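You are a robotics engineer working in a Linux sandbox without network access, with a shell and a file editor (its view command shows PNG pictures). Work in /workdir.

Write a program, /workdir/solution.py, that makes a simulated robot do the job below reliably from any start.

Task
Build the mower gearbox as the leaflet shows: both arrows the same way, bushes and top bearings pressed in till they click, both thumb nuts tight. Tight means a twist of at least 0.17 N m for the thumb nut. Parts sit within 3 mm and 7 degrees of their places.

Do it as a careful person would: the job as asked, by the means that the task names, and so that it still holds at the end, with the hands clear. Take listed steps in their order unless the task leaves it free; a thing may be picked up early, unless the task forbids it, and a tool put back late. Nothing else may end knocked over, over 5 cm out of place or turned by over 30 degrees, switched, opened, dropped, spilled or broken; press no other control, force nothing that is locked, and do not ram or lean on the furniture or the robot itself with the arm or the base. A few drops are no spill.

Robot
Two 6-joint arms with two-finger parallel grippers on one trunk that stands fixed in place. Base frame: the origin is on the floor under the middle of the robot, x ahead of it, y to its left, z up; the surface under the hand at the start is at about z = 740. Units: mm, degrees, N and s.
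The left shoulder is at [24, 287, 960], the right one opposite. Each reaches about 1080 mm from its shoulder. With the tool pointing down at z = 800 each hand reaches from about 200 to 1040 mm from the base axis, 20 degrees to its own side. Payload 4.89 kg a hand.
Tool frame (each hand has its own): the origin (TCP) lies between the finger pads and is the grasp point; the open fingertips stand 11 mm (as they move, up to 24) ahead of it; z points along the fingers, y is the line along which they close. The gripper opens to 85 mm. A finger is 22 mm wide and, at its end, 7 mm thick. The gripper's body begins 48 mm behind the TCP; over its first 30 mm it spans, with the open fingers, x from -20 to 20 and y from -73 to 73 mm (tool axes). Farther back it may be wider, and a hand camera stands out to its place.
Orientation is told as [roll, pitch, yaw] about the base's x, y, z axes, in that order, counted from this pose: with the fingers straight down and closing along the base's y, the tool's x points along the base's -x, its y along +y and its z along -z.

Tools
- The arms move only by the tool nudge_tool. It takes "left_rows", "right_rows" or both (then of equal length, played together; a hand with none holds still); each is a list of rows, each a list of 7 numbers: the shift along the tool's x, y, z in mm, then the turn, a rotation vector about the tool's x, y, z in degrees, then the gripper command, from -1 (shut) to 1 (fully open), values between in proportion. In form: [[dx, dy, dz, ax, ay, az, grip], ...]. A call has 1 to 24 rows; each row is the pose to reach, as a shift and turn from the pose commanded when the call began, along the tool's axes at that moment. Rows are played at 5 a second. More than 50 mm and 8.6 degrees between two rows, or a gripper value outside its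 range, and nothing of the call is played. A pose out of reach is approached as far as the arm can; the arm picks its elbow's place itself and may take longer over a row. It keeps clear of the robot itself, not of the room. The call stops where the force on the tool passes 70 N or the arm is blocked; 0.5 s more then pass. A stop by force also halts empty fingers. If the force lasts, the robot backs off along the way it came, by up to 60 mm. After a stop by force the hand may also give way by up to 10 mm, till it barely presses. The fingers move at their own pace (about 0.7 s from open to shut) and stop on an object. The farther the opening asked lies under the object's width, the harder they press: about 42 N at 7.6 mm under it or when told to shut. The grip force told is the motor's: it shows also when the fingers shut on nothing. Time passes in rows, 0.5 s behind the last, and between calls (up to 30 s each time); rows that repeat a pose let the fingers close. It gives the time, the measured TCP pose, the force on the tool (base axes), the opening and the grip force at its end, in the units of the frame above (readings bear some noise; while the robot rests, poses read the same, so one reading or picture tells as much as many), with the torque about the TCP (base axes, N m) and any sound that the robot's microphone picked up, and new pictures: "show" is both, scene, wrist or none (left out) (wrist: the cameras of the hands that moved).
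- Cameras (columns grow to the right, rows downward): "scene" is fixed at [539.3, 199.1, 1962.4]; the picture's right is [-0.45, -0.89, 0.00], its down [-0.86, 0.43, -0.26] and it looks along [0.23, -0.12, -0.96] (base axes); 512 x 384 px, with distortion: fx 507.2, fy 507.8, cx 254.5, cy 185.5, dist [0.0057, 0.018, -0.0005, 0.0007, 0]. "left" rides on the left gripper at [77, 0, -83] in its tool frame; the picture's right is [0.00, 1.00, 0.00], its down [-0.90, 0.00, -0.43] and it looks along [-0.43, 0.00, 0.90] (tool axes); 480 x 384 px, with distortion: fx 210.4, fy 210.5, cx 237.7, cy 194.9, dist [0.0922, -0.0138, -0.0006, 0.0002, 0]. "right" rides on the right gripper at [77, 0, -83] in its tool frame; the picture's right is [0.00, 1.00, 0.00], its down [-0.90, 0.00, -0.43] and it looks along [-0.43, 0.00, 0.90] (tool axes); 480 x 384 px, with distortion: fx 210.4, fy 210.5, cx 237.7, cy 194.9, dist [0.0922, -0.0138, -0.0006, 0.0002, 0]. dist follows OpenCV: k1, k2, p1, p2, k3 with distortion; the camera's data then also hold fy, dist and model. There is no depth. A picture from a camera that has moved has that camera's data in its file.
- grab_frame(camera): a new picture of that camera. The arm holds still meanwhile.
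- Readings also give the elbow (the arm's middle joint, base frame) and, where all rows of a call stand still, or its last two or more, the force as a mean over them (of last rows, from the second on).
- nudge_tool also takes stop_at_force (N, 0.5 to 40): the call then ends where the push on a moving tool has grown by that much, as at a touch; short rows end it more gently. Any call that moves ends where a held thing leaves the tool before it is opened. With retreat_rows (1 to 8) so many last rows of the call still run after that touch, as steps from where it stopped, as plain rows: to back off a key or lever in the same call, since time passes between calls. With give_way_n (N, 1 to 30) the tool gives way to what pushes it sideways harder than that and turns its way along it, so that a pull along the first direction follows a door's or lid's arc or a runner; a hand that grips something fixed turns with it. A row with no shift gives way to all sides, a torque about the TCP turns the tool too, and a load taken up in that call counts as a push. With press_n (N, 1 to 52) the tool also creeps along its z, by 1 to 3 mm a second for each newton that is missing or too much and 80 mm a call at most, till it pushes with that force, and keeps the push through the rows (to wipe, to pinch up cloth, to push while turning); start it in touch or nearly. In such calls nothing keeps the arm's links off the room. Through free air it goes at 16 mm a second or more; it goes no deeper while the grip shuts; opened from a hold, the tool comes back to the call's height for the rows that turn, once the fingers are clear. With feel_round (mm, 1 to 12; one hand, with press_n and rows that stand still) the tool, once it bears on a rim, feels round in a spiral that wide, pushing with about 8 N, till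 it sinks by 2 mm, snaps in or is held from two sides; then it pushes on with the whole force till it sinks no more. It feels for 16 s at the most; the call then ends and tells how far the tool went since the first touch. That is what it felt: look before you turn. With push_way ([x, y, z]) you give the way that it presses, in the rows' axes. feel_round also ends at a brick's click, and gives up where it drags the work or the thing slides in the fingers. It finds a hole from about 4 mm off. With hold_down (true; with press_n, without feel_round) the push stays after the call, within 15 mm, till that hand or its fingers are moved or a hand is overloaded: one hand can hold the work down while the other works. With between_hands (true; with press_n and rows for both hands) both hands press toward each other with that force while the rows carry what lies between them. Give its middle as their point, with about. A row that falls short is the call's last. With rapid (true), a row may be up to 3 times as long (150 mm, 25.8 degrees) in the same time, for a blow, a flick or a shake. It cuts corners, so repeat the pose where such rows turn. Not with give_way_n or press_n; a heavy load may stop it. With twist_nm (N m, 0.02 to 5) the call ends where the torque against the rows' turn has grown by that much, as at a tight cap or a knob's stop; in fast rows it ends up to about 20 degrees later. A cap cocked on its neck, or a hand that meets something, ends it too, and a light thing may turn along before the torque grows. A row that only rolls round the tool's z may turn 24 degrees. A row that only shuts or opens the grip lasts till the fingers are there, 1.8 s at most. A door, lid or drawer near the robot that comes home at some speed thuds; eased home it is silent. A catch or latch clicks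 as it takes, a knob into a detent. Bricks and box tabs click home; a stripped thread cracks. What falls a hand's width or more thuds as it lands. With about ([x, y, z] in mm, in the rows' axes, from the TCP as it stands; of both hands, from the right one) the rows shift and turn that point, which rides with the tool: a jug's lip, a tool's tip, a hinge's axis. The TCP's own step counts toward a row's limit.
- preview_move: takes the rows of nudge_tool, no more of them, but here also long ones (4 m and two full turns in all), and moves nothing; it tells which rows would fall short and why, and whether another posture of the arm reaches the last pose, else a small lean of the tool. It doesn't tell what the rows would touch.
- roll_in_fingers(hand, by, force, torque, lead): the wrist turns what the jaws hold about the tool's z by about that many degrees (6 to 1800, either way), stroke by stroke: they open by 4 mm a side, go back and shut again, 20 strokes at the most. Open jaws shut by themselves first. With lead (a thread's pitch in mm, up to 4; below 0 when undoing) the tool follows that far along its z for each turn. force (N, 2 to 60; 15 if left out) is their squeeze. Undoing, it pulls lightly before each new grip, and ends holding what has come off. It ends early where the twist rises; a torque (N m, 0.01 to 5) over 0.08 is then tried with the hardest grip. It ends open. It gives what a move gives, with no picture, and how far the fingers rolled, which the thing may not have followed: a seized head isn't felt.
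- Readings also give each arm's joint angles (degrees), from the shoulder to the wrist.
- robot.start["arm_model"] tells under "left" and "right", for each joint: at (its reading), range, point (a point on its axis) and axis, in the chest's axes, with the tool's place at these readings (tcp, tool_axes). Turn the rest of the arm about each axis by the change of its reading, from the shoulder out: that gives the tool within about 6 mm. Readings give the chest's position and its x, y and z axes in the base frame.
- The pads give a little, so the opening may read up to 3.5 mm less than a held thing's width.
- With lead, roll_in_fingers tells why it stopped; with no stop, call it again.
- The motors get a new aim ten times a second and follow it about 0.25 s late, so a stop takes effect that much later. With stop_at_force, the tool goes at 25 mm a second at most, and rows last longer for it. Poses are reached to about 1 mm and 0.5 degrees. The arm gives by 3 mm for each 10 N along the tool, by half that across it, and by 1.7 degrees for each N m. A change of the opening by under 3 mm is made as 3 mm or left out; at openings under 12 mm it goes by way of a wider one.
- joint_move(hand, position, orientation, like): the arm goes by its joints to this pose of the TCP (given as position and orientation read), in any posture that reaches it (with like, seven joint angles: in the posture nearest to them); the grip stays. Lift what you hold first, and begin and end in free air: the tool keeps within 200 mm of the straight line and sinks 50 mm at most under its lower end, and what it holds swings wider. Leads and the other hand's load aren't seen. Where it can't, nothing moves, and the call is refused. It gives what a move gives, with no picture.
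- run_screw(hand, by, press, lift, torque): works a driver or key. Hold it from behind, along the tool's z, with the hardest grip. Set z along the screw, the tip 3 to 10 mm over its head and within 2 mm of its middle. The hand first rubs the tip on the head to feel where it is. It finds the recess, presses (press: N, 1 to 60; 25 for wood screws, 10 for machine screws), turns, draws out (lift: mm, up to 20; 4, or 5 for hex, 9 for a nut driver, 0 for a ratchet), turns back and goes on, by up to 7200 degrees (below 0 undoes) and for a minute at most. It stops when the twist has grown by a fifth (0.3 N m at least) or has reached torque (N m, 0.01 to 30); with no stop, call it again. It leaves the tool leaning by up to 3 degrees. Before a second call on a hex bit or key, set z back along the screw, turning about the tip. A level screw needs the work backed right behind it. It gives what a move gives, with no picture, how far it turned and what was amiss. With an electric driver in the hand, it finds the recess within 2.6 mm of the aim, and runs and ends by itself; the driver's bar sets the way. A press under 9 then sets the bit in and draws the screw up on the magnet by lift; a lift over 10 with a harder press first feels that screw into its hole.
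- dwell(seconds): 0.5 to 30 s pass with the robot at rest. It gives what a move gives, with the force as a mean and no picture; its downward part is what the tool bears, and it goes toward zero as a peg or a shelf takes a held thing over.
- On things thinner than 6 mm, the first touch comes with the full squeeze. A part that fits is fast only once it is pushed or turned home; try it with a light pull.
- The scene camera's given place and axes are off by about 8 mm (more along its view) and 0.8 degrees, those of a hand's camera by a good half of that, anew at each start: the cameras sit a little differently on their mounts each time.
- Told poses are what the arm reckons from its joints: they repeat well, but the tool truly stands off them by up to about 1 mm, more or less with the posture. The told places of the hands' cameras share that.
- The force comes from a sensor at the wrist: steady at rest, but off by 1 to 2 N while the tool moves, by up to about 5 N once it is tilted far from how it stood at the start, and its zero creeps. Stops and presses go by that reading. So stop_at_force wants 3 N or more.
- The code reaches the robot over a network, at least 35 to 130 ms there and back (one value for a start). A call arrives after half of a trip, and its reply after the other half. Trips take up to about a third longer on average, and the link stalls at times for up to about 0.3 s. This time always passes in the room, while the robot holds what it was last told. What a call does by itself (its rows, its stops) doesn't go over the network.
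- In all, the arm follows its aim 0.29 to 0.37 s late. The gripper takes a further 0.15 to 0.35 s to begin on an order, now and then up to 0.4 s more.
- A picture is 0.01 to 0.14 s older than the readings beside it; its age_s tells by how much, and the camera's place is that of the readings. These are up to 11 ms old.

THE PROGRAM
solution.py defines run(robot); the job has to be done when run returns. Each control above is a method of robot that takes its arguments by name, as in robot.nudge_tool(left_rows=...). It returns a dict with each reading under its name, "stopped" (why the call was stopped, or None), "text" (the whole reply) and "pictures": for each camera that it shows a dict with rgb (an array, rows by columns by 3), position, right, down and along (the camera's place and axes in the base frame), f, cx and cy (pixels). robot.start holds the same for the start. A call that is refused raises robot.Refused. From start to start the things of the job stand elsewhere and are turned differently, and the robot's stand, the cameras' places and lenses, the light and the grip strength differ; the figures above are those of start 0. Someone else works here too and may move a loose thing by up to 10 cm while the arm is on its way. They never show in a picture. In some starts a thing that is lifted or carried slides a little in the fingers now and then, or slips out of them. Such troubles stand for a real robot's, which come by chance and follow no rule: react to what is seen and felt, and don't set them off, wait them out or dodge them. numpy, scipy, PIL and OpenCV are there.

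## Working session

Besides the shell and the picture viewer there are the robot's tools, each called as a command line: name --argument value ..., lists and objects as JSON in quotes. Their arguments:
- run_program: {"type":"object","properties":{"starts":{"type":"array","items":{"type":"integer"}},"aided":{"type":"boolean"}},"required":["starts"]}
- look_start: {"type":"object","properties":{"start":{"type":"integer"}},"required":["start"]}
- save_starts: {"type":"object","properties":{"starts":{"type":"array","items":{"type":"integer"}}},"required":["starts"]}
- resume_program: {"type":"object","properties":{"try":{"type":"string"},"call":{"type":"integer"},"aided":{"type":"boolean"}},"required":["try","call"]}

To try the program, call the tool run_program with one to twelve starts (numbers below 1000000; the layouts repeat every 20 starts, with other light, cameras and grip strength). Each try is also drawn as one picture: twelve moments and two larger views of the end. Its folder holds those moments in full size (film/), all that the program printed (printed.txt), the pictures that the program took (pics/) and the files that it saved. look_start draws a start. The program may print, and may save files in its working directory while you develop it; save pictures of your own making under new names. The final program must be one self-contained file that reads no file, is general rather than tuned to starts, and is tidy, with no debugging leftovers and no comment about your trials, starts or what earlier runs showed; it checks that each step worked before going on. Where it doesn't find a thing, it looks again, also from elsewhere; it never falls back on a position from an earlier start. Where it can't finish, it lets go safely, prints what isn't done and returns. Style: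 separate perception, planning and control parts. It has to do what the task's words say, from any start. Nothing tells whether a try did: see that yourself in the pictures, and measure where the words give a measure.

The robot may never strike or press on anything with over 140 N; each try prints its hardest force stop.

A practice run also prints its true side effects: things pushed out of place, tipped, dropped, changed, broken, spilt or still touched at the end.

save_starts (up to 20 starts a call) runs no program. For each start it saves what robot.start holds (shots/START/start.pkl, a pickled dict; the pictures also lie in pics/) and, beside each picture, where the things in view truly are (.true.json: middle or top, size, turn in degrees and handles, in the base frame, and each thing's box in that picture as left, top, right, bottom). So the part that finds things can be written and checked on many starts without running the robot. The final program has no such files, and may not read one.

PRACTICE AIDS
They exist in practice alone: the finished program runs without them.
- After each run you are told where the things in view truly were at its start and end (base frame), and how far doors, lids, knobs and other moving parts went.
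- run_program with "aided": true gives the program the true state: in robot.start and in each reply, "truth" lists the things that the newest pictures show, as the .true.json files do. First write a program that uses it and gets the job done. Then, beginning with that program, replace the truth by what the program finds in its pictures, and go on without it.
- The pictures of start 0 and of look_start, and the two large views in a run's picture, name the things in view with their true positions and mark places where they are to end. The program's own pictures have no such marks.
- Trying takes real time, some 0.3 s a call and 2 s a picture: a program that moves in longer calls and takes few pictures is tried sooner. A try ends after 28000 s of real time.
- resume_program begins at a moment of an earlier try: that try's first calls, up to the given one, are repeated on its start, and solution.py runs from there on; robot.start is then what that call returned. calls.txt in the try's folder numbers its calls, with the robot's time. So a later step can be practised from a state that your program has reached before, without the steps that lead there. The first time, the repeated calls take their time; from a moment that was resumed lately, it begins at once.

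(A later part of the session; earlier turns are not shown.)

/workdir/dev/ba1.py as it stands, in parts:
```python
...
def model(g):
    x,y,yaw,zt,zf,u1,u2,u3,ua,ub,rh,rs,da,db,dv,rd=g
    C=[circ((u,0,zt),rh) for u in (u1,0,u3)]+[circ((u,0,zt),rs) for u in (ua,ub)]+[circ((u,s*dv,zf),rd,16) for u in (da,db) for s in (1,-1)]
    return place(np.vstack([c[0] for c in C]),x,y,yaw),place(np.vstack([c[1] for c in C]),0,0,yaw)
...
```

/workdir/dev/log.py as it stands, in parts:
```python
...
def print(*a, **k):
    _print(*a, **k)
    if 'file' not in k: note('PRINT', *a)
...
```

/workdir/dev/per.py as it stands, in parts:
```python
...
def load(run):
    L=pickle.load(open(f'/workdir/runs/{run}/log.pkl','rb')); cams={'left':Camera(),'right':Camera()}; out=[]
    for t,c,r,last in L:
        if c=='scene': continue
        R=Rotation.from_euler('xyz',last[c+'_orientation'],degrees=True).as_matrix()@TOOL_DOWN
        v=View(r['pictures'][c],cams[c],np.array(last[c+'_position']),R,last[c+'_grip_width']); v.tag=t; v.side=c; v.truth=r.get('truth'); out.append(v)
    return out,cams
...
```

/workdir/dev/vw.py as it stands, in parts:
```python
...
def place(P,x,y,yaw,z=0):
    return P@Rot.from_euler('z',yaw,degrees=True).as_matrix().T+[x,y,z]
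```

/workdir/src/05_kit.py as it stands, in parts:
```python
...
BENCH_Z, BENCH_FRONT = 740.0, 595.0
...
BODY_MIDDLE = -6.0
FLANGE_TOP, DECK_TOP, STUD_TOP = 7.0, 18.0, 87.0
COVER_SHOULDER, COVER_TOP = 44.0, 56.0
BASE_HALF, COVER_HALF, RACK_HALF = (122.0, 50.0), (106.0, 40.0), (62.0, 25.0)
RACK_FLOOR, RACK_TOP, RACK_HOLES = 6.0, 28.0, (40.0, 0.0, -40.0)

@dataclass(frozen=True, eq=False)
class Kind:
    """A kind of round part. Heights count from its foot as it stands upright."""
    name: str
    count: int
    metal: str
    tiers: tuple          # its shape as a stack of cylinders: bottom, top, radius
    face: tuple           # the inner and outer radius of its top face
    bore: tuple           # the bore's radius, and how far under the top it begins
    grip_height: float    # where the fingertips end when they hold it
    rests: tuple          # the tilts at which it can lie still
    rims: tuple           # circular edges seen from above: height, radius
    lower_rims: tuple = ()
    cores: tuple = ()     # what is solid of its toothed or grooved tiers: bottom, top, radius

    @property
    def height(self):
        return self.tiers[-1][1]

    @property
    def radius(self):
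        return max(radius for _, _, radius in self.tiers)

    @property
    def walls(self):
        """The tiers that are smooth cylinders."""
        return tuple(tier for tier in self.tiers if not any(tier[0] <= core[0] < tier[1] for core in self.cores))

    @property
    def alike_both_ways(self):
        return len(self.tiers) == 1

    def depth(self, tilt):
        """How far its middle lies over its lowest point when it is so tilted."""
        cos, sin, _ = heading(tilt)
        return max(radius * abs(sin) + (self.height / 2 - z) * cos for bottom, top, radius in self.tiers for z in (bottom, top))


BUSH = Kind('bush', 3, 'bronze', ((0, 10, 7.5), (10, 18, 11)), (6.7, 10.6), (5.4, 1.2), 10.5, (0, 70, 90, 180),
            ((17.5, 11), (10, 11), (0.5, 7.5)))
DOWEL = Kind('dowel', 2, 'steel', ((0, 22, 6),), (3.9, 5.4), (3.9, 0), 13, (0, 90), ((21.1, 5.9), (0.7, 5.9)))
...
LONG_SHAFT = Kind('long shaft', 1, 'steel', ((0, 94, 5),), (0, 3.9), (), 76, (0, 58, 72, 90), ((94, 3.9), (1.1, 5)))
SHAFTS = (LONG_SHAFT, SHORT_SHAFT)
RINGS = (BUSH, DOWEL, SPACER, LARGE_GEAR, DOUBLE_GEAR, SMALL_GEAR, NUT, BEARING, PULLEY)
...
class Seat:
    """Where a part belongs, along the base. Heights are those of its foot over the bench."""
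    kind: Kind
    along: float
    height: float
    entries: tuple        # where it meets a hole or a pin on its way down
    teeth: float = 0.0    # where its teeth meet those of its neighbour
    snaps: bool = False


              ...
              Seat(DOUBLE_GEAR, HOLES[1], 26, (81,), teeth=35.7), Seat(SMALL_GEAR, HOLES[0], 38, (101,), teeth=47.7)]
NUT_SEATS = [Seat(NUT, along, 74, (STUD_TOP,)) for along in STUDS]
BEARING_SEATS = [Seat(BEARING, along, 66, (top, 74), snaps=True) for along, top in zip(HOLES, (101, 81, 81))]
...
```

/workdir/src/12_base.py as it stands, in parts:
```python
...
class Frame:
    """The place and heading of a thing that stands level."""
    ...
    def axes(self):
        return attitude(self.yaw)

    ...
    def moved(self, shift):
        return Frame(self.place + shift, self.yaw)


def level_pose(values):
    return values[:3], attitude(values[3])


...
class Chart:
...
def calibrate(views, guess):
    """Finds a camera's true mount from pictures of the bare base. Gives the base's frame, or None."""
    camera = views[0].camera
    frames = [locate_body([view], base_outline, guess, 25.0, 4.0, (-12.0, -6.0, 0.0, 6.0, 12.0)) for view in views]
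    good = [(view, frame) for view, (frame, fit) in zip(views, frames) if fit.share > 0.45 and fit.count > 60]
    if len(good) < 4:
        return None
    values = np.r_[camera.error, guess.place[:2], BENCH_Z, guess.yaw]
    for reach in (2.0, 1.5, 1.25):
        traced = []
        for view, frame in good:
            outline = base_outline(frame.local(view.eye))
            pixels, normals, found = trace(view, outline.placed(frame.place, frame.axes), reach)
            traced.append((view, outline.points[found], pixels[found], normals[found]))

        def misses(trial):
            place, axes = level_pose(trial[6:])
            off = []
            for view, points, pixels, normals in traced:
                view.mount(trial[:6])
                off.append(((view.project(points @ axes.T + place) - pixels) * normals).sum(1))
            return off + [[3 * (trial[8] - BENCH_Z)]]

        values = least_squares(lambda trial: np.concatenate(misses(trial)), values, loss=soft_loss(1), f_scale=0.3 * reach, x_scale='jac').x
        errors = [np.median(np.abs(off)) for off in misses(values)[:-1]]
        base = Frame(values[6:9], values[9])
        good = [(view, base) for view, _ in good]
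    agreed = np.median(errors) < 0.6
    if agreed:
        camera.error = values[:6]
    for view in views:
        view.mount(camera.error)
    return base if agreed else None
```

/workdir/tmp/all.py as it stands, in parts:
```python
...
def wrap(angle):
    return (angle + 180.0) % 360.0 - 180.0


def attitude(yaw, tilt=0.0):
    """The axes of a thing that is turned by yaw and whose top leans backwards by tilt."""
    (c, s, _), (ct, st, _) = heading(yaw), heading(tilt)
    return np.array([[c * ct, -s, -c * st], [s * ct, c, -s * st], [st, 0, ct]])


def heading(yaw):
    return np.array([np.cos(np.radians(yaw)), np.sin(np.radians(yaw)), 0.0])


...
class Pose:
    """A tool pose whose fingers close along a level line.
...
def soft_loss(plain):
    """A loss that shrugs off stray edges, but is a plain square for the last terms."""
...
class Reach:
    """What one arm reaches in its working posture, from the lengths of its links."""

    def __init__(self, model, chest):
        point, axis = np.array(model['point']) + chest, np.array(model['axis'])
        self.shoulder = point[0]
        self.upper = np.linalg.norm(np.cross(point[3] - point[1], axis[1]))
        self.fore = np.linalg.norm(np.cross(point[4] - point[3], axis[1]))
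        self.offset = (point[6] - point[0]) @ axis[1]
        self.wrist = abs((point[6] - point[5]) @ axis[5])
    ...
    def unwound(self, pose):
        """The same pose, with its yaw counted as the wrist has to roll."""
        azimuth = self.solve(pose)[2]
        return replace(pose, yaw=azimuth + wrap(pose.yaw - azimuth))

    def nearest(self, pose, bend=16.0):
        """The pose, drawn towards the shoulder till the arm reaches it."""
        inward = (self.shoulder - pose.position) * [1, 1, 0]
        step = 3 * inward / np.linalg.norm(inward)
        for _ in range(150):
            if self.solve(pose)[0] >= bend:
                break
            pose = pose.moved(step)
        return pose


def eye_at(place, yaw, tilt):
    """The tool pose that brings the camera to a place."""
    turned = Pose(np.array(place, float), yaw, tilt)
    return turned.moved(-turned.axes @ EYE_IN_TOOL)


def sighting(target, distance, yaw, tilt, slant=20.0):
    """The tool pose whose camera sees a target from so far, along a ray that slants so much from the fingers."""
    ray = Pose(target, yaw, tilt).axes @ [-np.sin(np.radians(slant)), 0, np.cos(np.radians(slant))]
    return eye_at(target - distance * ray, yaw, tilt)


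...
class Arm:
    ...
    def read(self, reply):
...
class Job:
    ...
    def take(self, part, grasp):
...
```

View /workdir/runs/021_start2/film.png

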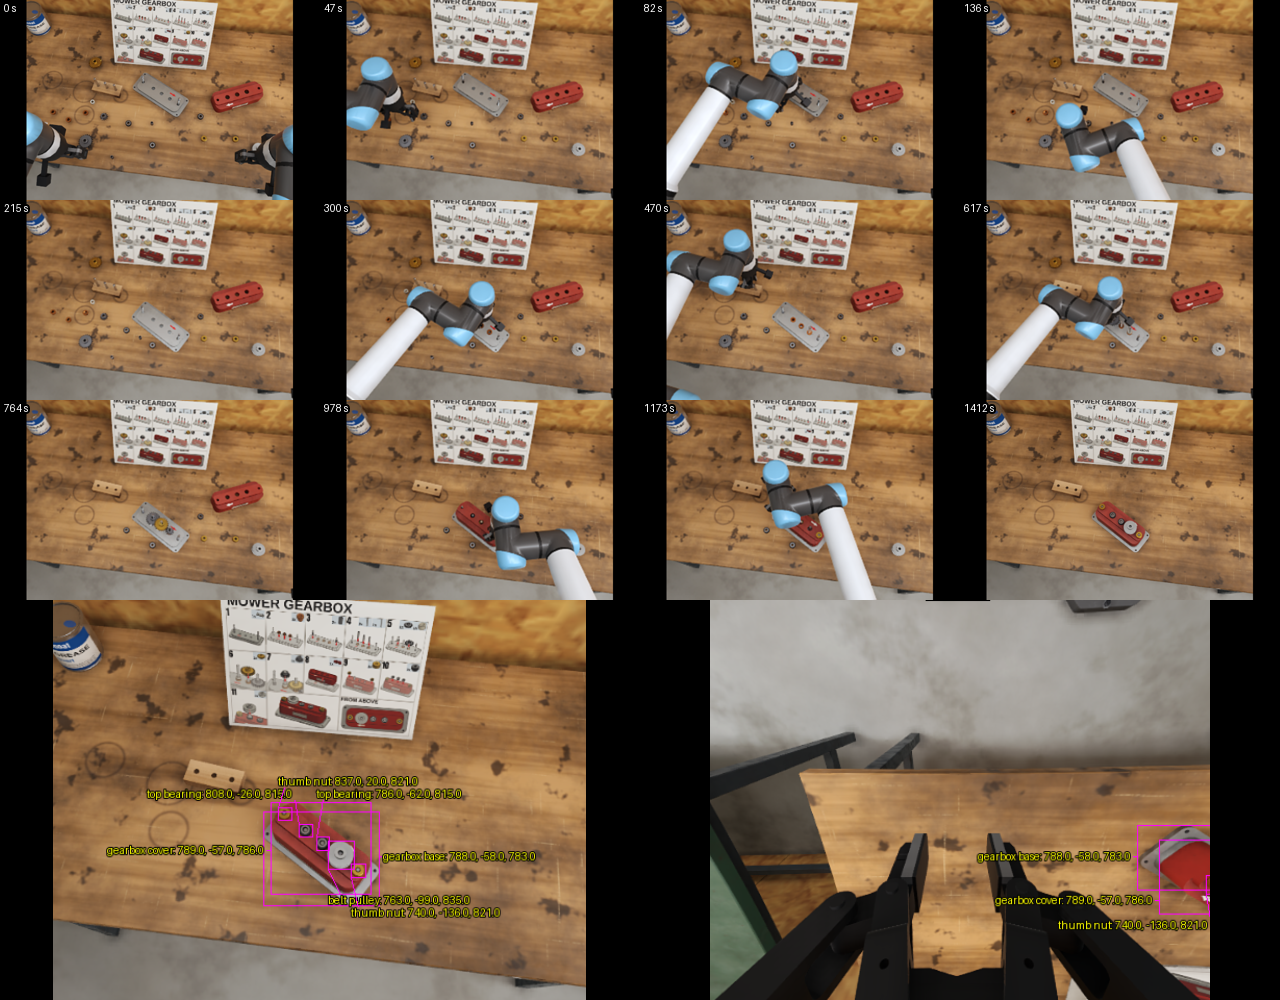

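```bash
cd /workdir; cut -c1-230 runs/021_start2/notes.txt | sed -n 1,140p
```

```text
[0 0] STEP finding the parts cpu 1
[70 97] calibrated Frame(place=array([929.02, -46.18, 739.73]), yaw=241.92542541060746) [-0.92  1.   -5.68  0.58 -0.05 -0.47]
[91 132] calibrated Frame(place=array([930.03, -46.73, 740.37]), yaw=241.8468542326664) [ 1.21 -2.89 -6.3  -0.33 -0.14  0.21]
[91 132]   body [ 947.75 -361.67  740.16] 113.2 moved [-0.01 -0.23  0.16] 1.2 0.98 278
[91 132]   body [ 947.7  -361.69  740.54] 293.22 moved [-4.54 10.87  0.54] 1.22 0.76 215
[91 132]   body [ 947.47 -361.33  740.53] 113.2 moved [-0.28  0.11  0.53] 1.2 0.99 179
[91 132]   body [ 947.39 -360.88  741.11] 293.19 moved [-4.86 11.68  1.11] 1.19 0.68 150
[91 132]   noted 44 missing [] cover Frame(place=array([ 947.75, -361.67,  740.16]), yaw=113.2022771782045) rack Frame(place=array([924.75, 190.79, 740.  ]), yaw=83.70315041800022) leaflet (array([1079., -232.,  740.]), array([106
[91 132] STEP bringing the base within reach cpu 119
[94 136]   locate top bearing [783.21  74.45 740.37] moved [ 0.72 -1.37  0.  ] 1.0 89
[98 146]   picked right top bearing yaw 176 tilt 0 w 24.3 [-0.1 -0.1 -0.1]
[101 152]   lowered 0.2 end -1.5 yaw 167 F [0.2 0.2 0.2] w 24.3
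[103 156]   set down [753.    78.   740.37]
[106 160]   locate dowel [794.46 -22.52 740.37] moved [ 0.79 -0.29  0.  ] 0.62 25
[110 170]   picked right dowel yaw 169 tilt 0 w 11.6 [ 0.8  0.3 -0.3]
[113 176]   lowered -0.1 end -1.5 yaw 164 F [0.5 0.2 0.4] w 11.6
[115 179]   set down [729.    18.   740.37]
[118 186]   body [930.13 -47.18 740.31] 241.79 moved [ 0.1  -0.45 -0.06] -0.06 0.96 222
[125 206]   slid right [-150.  -20.    0.] along 48.0 tilt 0 Frame(place=array([779.69, -67.1 , 740.37]), yaw=241.78771103136663)
[127 208]   body [787.11 -62.54 740.25] 238.44 moved [ 7.42  4.56 -0.13] -3.34 0.95 207
[127 208] STEP putting in a bush cpu 122
[131 219]   locate bush [806.44 263.17 739.73] moved [1.14 1.19 0.  ] 0.58 32
[135 228]   picked left bush yaw -2 tilt 0 w 22.0 [ 0.  -0.2 -0.5]
[137 231]    truth in hand bronze bush [-1.03 -0.16  0.47] tilt 0
[137 231]   body [785.89 -61.87 740.09] 238.49 moved [-1.23  0.67  0.36] 0.04 0.77 163
[140 238]   lowered 11.4 end 7.999999999999999 yaw 418 F [ 2.6 -2.6 -1. ] w 22.0
[142 242] STEP pressing in a bush cpu 123
[147 252]   bears 1.08 F [ 0.3 -0.2  1. ] w 13.7
[148 255]    !! left nudge_tool [763.1, -98.7, 788.0] [-3.2, 1.7, 17.7] 24.9 ['snap']  heard: snap
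[148 255]   pressed True 24.18 F [-3.2  1.7 17.7] w 24.9
[149 256]    !! left nudge_tool [764.0, -99.3, 790.3] [0.1, -1.0, 1.7] 13.1 [] stopped in row 1 (left hand): the held thing left the tool; the commanded pose is now the measured one stopped in row 1 (left hand): the held thing lef
[152 261] STEP putting in a bush cpu 123
[155 266]   locate bush [793.24 400.73 739.73] moved [-0.    0.06  0.  ] 0.65 36
[159 275]   picked left bush yaw 54 tilt 0 w 21.3 [ 0.  -1.4 -0.4]
[161 279]    truth in hand bronze bush [-1.04  0.13 -0.24] tilt 0
[161 279]   body [785.49 -61.97 740.11] 238.31 moved [-0.4  -0.09  0.38] -0.18 0.82 221
[164 286]   lowered 17.6 end 7.999999999999999 yaw 418 F [ 0.1 -0.4  0.1] w 21.3
[165 293]    !! left nudge_tool [786.2, -62.7, 784.0] [-2.0, -0.4, 1.0] 21.3 [] stopped in row 2 (left hand): it sank and bears again, or is held from two sides; the commanded pose is now the measured one stopped in row 2 (left ha
[167 295]   lowered 9.3 end 7.999999999999999 yaw 418 F [-0.1 -0.3  0.2] w 21.3
[169 298] STEP pressing in a bush cpu 124
[174 308]   bears 1.18 F [-0.2 -0.4  1.8] w 13.1
[175 310]    !! left nudge_tool [785.9, -62.5, 789.9] [-4.9, 2.9, 22.2] 13.7 ['snap']  heard: snap
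[175 310]   pressed True 25.78 F [-4.9  2.9 22.2] w 13.7
[178 316] STEP putting in a bush cpu 124
[181 321]   locate bush [767.63 326.9  739.73] moved [0.53 0.6  0.  ] 0.62 34
[185 330]   picked left bush yaw 63 tilt 0 w 20.7 [ 0.4 -0.7 -1. ]
[187 334]    truth in hand bronze bush [-0.03  0.34  0.47] tilt 0
[187 334]   body [785.43 -61.85 740.19] 238.29 moved [-0.06  0.11  0.45] -0.03 0.68 180
[189 341]   lowered 9.3 end 7.999999999999999 yaw 238 F [-0.6 -0.4  2.2] w 20.7
[191 344] STEP pressing in a bush cpu 125
[196 354]   bears 1.09 F [ 0.3 -0.7  0.9] w 14.1
[197 357]    !! left nudge_tool [809.0, -25.8, 790.1] [-1.3, -0.3, 20.4] 14.8 ['snap']  heard: snap
[197 357]   pressed True 26.0 F [-1.3 -0.3 20.4] w 14.8
[200 362] STEP putting in a dowel cpu 125
[203 366]   locate dowel [636.74 117.06 739.73] moved [-0.22 -0.55  0.  ] 0.6 24
[207 376]   picked left dowel yaw -121 tilt 0 w 12.0 [-0.3 -0.8 -0.7]
[209 380]    truth in hand hollow dowel [-0.55  0.66  0.47] tilt 0
[209 380]   body [785.03 -61.83 739.59] 238.3 moved [-0.4   0.02 -0.14] 0.01 0.71 240
[212 388]   lowered 62.4 end 5.8 yaw 418 F [ 2.6 -0.2 -1.3] w 12.0
[213 400]    !! left nudge_tool [739.5, -134.9, 784.4] [0.1, -1.1, 0.7] 12.0 [] stopped in row 2 (left hand): it sank and bears again, or is held from two sides; the commanded pose is now the measured one stopped in row 2 (left ha
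[214 402]   lowered 6.8 end 5.8 yaw 418 F [-0.3 -0.8  2.7] w 12.0
[216 405] STEP putting in a dowel cpu 126
[219 409]   locate dowel [728.04  18.04 739.73] moved [-0.96  0.04  0.  ] 0.52 21
[223 419]   picked left dowel yaw 54 tilt 0 w 12.0 [ 0.3 -1.1 -1. ]
[225 422]    truth in hand hollow dowel [ 0.3  -0.39  0.37] tilt 0
[225 422]   body [783.85 -61.91 740.01] 237.89 moved [-1.18 -0.08  0.28] -0.41 0.8 132
[228 433]   lowered 6.7 end 5.8 yaw 418 F [0.1 0.  2.4] w 12.0
[230 436] STEP putting in a long shaft cpu 127
[232 440]   locate long shaft [929.3  230.78 745.73] moved [0.17 0.23 0.  ] 0.6 24
[236 450]   picked left long shaft yaw 86 tilt 0 w 10.1 [ 0.4 -0.4 -1.1]
[238 453]    truth in hand bronze bush [ -8.62  -0.48 -73.94] tilt 0
[238 453]   body [784.21 -61.86 740.19] 237.89 moved [0.36 0.05 0.46] 0.0 0.63 211
[240 460]   lowered 7.2 end 5.8 yaw 418 F [ 0.3 -0.4  3. ] w 10.1
[242 463] STEP putting in a short shaft cpu 128
[245 467]   locate short shaft [919.44 151.57 745.73] moved [-0.92  0.54  0.  ] 0.5 20
[249 477]   picked left short shaft yaw 81 tilt 0 w 10.1 [ 0.2 -0.4 -0.8]
[251 480]    truth in hand short shaft [-0.73  0.13 -0.13] tilt 0
[251 480]   body [783.48 -62.15 740.09] 237.91 moved [-0.73 -0.29  0.35] 0.02 0.64 209
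[253 487]   lowered 7.0 end 5.8 yaw 448 F [-0.3  0.6  2.7] w 10.1
[255 490] STEP putting in a short shaft cpu 129
[258 494]   locate short shaft [924.67 191.11 745.73] moved [-0.08  0.33  0.  ] 0.7 28
[262 504]   picked left short shaft yaw 84 tilt 0 w 10.1 [-0.8 -0.2 -0.6]
[264 507]    truth in hand short shaft [-0.81 -0.6   0.47] tilt 0
[264 507]   body [783.73 -62.31 740.44] 237.97 moved [ 0.25 -0.16  0.7 ] 0.06 0.68 179
[266 514]   lowered 6.7 end 5.8 yaw 448 F [0.5 0.  2.4] w 10.1
[268 517] STEP putting in a spacer cpu 130
[271 522]   locate spacer [905.32 284.64 739.73] moved [ 1.27 -0.48  0.  ] 0.98 47
[275 531]   picked left spacer yaw 90 tilt 0 w 17.3 [-0.1 -0.3  0. ]
[277 534]    truth in hand gear spacer [-1.01 -0.16 -0.24] tilt 0
[277 534]   body [786.14 -58.34 740.2 ] 237.89 moved [2.41 3.96 0.46] -0.08 0.38 134
[277 534]   body [786.14 -58.34 740.2 ] 237.89 moved [2.41 3.96 0.46] -0.08 0.38 134
[277 534] PRINT putting in a spacer: the base is not where it was
[279 541]   lowered 0.1 end -1.5 yaw 120 F [-0.7 -0.5  2.9] w 17.3
[281 544]   set down [741.    30.   739.73]
[284 551]   body [790.42 -52.   739.92] 58.03 moved [ 2.42  0.8  -0.08] -1.97 0.43 180
[284 551]   body [784.14 -62.11 739.78] 238.04 moved [ 2.14  1.09 -0.22] -1.96 0.64 268
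[287 560]   locate spacer [740.66  30.26 739.73] moved [-0.34  0.26  0.  ] 1.0 48
[291 569]   picked left spacer yaw 115 tilt 0 w 17.7 [ 0.1 -0.6 -0.2]
[293 574]    truth in hand gear spacer [-0.43 -0.3   0.06] tilt 0
[293 574]   body [784.5  -61.81 740.16] 237.96 moved [0.35 0.3  0.42] -0.08 0.65 178
[297 586]   lowered 26.2 end 24.8 yaw 238 F [ 0.  -2.   0.4] w 17.7
[299 590] STEP putting in a large gear cpu 133
[302 595]   locate large gear [688.32 237.21 739.73] moved [0.08 0.83 0.  ] 0.71 73
[306 604]   picked left large gear yaw -124 tilt 0 w 22.4 [-0.1 -0.3 -2.1]
[308 608]    truth in hand large gear [-0.56 -0.34  0.27] tilt 0
[308 608]   body [784.04 -61.82 740.19] 237.96 moved [-0.45 -0.02  0.46] 0.0 0.59 153
[310 616]   lowered 26.2 end 24.8 yaw 418 F [ 0.  -0.1  1.6] w 22.4
[312 620] STEP putting in a double gear cpu 134
[315 624]   locate double gear [1044.98  271.12  739.73] moved [0.16 0.93 0.  ] 0.77 79
[319 633]   picked left double gear yaw 134 tilt -28 w 22.0 [ 0.3 -0.9 -3.2]
[322 640]   lowered 1.3 end -1.5 yaw 142 F [ 0.7 -1.4 -2.4] w 21.7
[324 643]   set down [897.   318.   739.73]
[326 645]   locate double gear [896.69 317.74 739.73] moved [-0.31 -0.26  0.  ] 0.81 83
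[330 655]   picked left double gear yaw 137 tilt 0 w 21.3 [ 0.1 -0.3 -2.6]
[332 660]    truth in hand double gear [-0.54 -0.35 -0.13] tilt 1
[332 660]   body [784.13 -61.73 740.15] 237.96 moved [0.09 0.1  0.42] 0.0 0.74 172
[335 670]   lowered 26.3 end 24.8 yaw 238 F [0.4 0.1 2.4] w 21.3
[337 673] STEP putting in a small gear cpu 135
[340 677]   locate small gear [800.79 183.84 739.73] moved [-0.16  0.02  0.  ] 0.53 29
[344 686]   picked left small gear yaw -128 tilt 0 w 22.0 [-0.3 -0.2 -1.2]
[346 690]    truth in hand small gear [-0.27 -0.59 -0.23] tilt 1
[346 690]   body [784.18 -61.73 740.4 ] 237.94 moved [ 0.05 -0.    0.67] -0.02 0.8 132
[349 700]   lowered 38.5 end 36.8 yaw 238 F [-0.3  0.   2.3] w 22.0
[351 704] STEP checking the large gear cpu 136
[356 714]   bears -0.22 F [-0.4  0.   1.3] w 13.1
[357 717]    !! left nudge_tool [808.1, -25.7, 813.1] [-0.8, 0.3, 2.6] 16.3 [] stopped in row 6 (left hand): the force on the tool passed its limit at 70 N (the readings are from after the stop); the commanded pose is now the mea 
[357 717]   pressed False 49.01 F [-0.8  0.3  2.6] w 16.3
[360 722] STEP checking the double gear cpu 136
[364 731]   bears 0.08 F [ 0.2 -0.6  0.8] w 13.1
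[365 734]   pressed False 57.87 F [-8.8  3.6 42.8] w 12.7
[368 740]    !! left nudge_tool [784.4, -61.5, 832.6] [0.1, -0.3, 0.2] 30.8 [] stopped in row 3 (left hand): the held thing left the tool; the commanded pose is now the measured one stops so far: 1, the hardest at 70 N | stopped i
[369 741] STEP checking the small gear cpu 136
[373 750]   bears -0.01 F [ 0.3 -0.3  0.7] w 14.1
[374 752]   pressed False 57.37 F [-6.5  2.8 42.4] w 12.7
[377 758]    !! left nudge_tool [761.7, -98.5, 831.9] [-0.5, -0.6, -0.2] 28.9 [] stopped in row 3 (left hand): the held thing left the tool; the commanded pose is now the measured one stops so far: 1, the hardest at 70 N | stopped
[378 759] STEP putting on the cover cpu 136
[382 769]   body [785.82 -62.37 740.75] 237.89 moved [ 1.64 -0.64  0.37] -0.04 0.86 153
[384 774]   body [ 947.15 -361.55  740.31] 113.18 moved [-0.59  0.12 -0.07] -0.02 0.97 221
[388 785]   picked right None yaw 113 tilt 0 w 42.0 [-0.4 -0.1 -5. ]
[392 800]   lowered 18.8 end 16.0 yaw 238 F [-0.3 -0.6 -2.9] w 42.0
```

```bash
cd /workdir; python3 - <<'EOF'
import re
s=open('src/05_kit.py').read()
a=s.index('@dataclass(frozen=True, eq=False)\nclass Kind:'); b=s.index('SHAFTS = (LONG')
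new='''@dataclass(frozen=True, eq=False)
class Shape:
    """A thing that the fingers can take. Heights count from its foot as it stands upright."""
    name: str
    tiers: tuple          # its cross-section, from below: bottom, top, radius
    grip_height: float    # where the fingertips end when they hold it by its top tier

    @property
    def height(self):
        return self.tiers[-1][1]

    @property
    def radius(self):
        return max(radius for _, _, radius in self.tiers)

    def depth(self, tilt):
        """How far its middle lies over its lowest point when it is so tilted."""
        cos, sin, _ = heading(tilt)
        return max(radius * abs(sin) + (self.height / 2 - z) * cos for bottom, top, radius in self.tiers for z in (bottom, top))

    def top(self, tilt):
        return self.depth(tilt) + self.depth(tilt + 180)


@dataclass(frozen=True, eq=False)
class Kind(Shape):
    """A kind of round part."""
    count: int
    metal: str
    face: tuple           # the inner and outer radius of its top face
    bore: tuple           # the bore's radius, and how far under the top it begins
    rests: tuple          # the tilts at which it can lie still
    rims: tuple           # circular edges seen from above: height, radius
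    lower_rims: tuple = ()
    cores: tuple = ()     # what is solid of its toothed or grooved tiers: bottom, top, radius

    @property
    def walls(self):
        """The tiers that are smooth cylinders."""
        return tuple(tier for tier in self.tiers if not any(tier[0] <= core[0] < tier[1] for core in self.cores))

    @property
    def alike_both_ways(self):
        return len(self.tiers) == 1


BASE = Shape('base', ((0, FLANGE_TOP, 50), (FLANGE_TOP, DECK_TOP, 40)), FLANGE_TOP + 2.5)
COVER = Shape('cover', ((0, COVER_SHOULDER, 40), (COVER_SHOULDER, COVER_TOP, 21)), COVER_SHOULDER + 2)
BUSH = Kind('bush', ((0, 10, 7.5), (10, 18, 11)), 10.5, 3, 'bronze', (6.7, 10.6), (5.4, 1.2), (0, 70, 90, 180),
            ((17.5, 11), (10, 11), (0.5, 7.5)))
DOWEL = Kind('dowel', ((0, 22, 6),), 13, 2, 'steel', (3.9, 5.4), (3.9, 0), (0, 90), ((21.1, 5.9), (0.7, 5.9)))
SPACER = Kind('spacer', ((0, 12, 9),), 4, 1, 'steel', (5.0, 9.0), (5.2, 0.5), (0, 90), ((12, 8.95), (0.8, 8.95)))
LARGE_GEAR = Kind('large gear', ((0, 9.7, 30), (9.7, 23, 11.1)), 13, 1, 'steel', (5.8, 10.2), (5.3, 0.5), (0, 90, 145, 180),
                  ((22.2, 11.2), (9.7, 24.5)), ((0, 24.5),), ((0, 9.7, 24.5),))
DOUBLE_GEAR = Kind('double gear', ((0, 12, 17), (12, 21.6, 30), (21.6, 32, 11.1)), 23.5, 1, 'brass', (5.5, 10.1), (5.35, 0.5),
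                   (0, 43, 90, 151, 180), ((31.2, 11.2), (21.6, 24.6)), ((12, 24.6), (0, 11)), ((12, 21.6, 24.6), (0, 12, 11)))
SMALL_GEAR = Kind('small gear', ((0, 10, 17), (10, 20, 11.1)), 11.5, 1, 'steel', (5.5, 10.5), (5.4, 0.4), (0, 90, 120, 180),
                  ((19.3, 11.1),), ((0, 11),), ((0, 10, 11),))
NUT = Kind('thumb nut', ((0, 14, 11.9),), 4, 2, 'brass', (5.3, 11.1), (4.4, 1.0), (0, 90), ((13.2, 11.9), (0.7, 11.9)))
BEARING = Kind('top bearing', ((0, 8, 9), (8, 16, 12.4)), 8.5, 3, 'steel', (5.6, 9.1), (5.5, 0), (0, 66, 90, 180),
               ((16, 9.3), (14.5, 12.5), (8, 12.5), (0.5, 9)))
PULLEY = Kind('pulley', ((0, 14, 25), (14, 23, 11)), 15.5, 1, 'steel', (5.2, 11.0), (5.2, 0), (0, 90, 147, 180),
              ((23, 11), (14, 11), (14, 25), (2, 25)), (), ((12.5, 14, 25), (0, 2, 25), (2, 12.5, 19)))
SHORT_SHAFT = Kind('short shaft', ((0, 74, 5),), 56, 2, 'steel', (0, 3.9), (), (0, 58, 68, 90), ((74, 3.9), (1.1, 5)))
LONG_SHAFT = Kind('long shaft', ((0, 94, 5),), 76, 1, 'steel', (0, 3.9), (), (0, 58, 72, 90), ((94, 3.9), (1.1, 5)))
'''
s=s[:a]+new+s[b:]
s=s.replace("    kind: Kind\n    along: float","    kind: Shape\n    along: float")
s=s.replace("NUT_SEATS =","COVER_SEAT = Seat(COVER, BODY_MIDDLE, DECK_TOP, (101, STUD_TOP, 29))\nNUT_SEATS =")
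s=s.replace("BASE_HALF, COVER_HALF, RACK_HALF = (122.0, 50.0), (106.0, 40.0), (62.0, 25.0)","BASE_HALF, COVER_HALF, RACK_HALF = (122.0, 50.0), (106.0, 40.0), (62.0, 25.0)")
open('src/05_kit.py','w').write(s)

s=open('src/12_base.py').read()
s=s.replace("values = np.r_[camera.error, guess.place[:2], BENCH_Z, guess.yaw]","values = np.r_[camera.error, guess.place[:2], guess.yaw]")
s=s.replace("place, axes = level_pose(trial[6:])","place, axes = np.r_[trial[6:8], BENCH_Z], attitude(trial[8])")
s=s.replace("return off + [[3 * (trial[8] - BENCH_Z)]]","return off")
s=s.replace("loss=soft_loss(1), f_scale=0.3 * reach, x_scale='jac').x","loss='cauchy', f_scale=0.3 * reach, x_scale='jac').x")
s=s.replace("for off in misses(values)[:-1]]","for off in misses(values)]")
s=s.replace("base = Frame(values[6:9], values[9])","base = Frame(np.r_[values[6:8], BENCH_Z], values[8])")
open('src/12_base.py','w').write(s)
EOF
cat > src/20_reach.py <<'EOF'
# ----------------------------------------------------------------------------------------------
# Planning: reach and room
# ----------------------------------------------------------------------------------------------

EYE_IN_TOOL = np.array([77.0, 0.0, -83.0])
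FULL_OPENING, PAD_HALF, PAD_LENGTH = 85.0, 11.0, 34.0
WRIST_RADIUS = 55.0


class Reach:
    """What one arm reaches in its working posture, from the lengths of its links."""

    def __init__(self, model, chest):
        point, axis = np.array(model['point']) + chest, np.array(model['axis'])
        self.shoulder = point[0]
        self.upper = np.linalg.norm(np.cross(point[3] - point[1], axis[1]))
        self.fore = np.linalg.norm(np.cross(point[4] - point[3], axis[1]))
        self.offset = (point[6] - point[0]) @ axis[1]
        self.link = abs((point[6] - point[5]) @ axis[5])
        self.hand = abs((np.array(model['tcp']) + chest - point[5]) @ axis[6])

    def azimuth(self, point):
        """The heading of the arm when its last joint is over a point."""
        out = point - self.shoulder
        return np.degrees(np.arctan2(out[1], out[0]) - np.arcsin(np.clip(self.offset / np.hypot(out[0], out[1]), -1, 1)))

    def wrist(self, pose):
        """The places of the wrist's three joints, from the hand to the forearm's end."""
        last = pose.position - self.hand * pose.axes[:, 2]
        across = heading(self.azimuth(last) + 90)
        link = np.cross(pose.axes[:, 2], across)
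        middle = last - self.link * link / np.linalg.norm(link)
        return np.array([last, middle, middle - self.offset * across])

    def solve(self, pose):
        """The elbow's bend and the wrist's roll."""
        last, middle, first = self.wrist(pose)
        span, link = first - self.shoulder, last - middle
        bend = (span @ span - self.upper ** 2 - self.fore ** 2) / (2 * self.upper * self.fore)
        return np.degrees([np.arccos(np.clip(bend, -1, 1)), np.arctan2(-pose.axes[:, 1] @ link, -pose.axes[:, 0] @ link)])

    def holds(self, pose, bend=20.0):
        elbow, roll = self.solve(pose)
        return bend <= elbow <= 135 and abs(roll) <= 168

    def unwound(self, pose):
        """The same pose, with its yaw counted as the wrist has to roll."""
        azimuth = self.azimuth(pose.position - self.hand * pose.axes[:, 2])
        return replace(pose, yaw=azimuth + wrap(pose.yaw - azimuth))

    def nearest(self, pose, bend=16.0):
        """The pose, drawn towards the shoulder till the arm reaches it."""
        inward = (self.shoulder - pose.position) * [1, 1, 0]
        step = 3 * inward / np.linalg.norm(inward)
        for _ in range(150):
            if self.solve(pose)[0] >= bend:
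                break
            pose = pose.moved(step)
        return pose


def eye_at(place, yaw, tilt):
    """The tool pose that brings the camera to a place."""
    turned = Pose(np.array(place, float), yaw, tilt)
    return turned.moved(-turned.axes @ EYE_IN_TOOL)


def sighting(target, distance, yaw, tilt, slant=20.0):
    """The tool pose whose camera sees a target from so far, along a ray that slants so much from the fingers."""
    ray = Pose(target, yaw, tilt).axes @ [-np.sin(np.radians(slant)), 0, np.cos(np.radians(slant))]
    return eye_at(target - distance * ray, yaw, tilt)


EOF
python3 - <<'EOF'
import pickle,numpy as np
s=pickle.load(open('/workdir/shots/0/start.pkl','rb'))
np.set_printoptions(suppress=True,precision=1)
for h in ('left','right'):
    m=s['arm_model'][h]; print(h); print(np.array(m['point'])); print(np.array(m['axis']).round(2)); print(m['range'], m['tcp'])
EOF
```

```text
left
[[ 60.  420.    0. ]
 [ 24.  286.8   0. ]
 [ 24.  286.8   0. ]
 [107.7 399.8 421.9]
 [476.4 300.1 333.6]
 [443.2 177.5 333.6]
 [539.8 151.4 233.6]]
[[ 0.   0.  -1. ]
 [ 0.3  1.   0. ]
 [ 0.   0.   0. ]
 [ 0.3  1.   0. ]
 [-0.3 -1.   0. ]
 [ 1.  -0.3 -0. ]
 [ 0.   0.   1. ]]
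[[-170.0, 170.0], [-95.0, 112.0], [0.0, 0.0], [2.0, 164.0], [-66.0, 273.0], [-170.0, 170.0], [-175.0, 175.0]] [539.7, 151.4, 91.5]
right
[[  60.  -420.     0. ]
 [  62.3 -282.     0. ]
 [  62.3 -282.     0. ]
 [ 153.  -414.6  414.7]
 [ 532.3 -421.   316.1]
 [ 534.5 -294.   316.1]
 [ 634.5 -295.8  216.1]]
[[ 0.  0.  1.]
 [ 0.  1.  0.]
 [ 0.  0.  0.]
 [ 0.  1.  0.]
 [-0. -1.  0.]
 [-1.  0. -0.]
 [ 0. -0. -1.]]
[[-170.0, 170.0], [-95.0, 112.0], [0.0, 0.0], [2.0, 164.0], [-66.0, 273.0], [-170.0, 170.0], [-175.0, 175.0]] [634.5, -295.8, 74.0]
```

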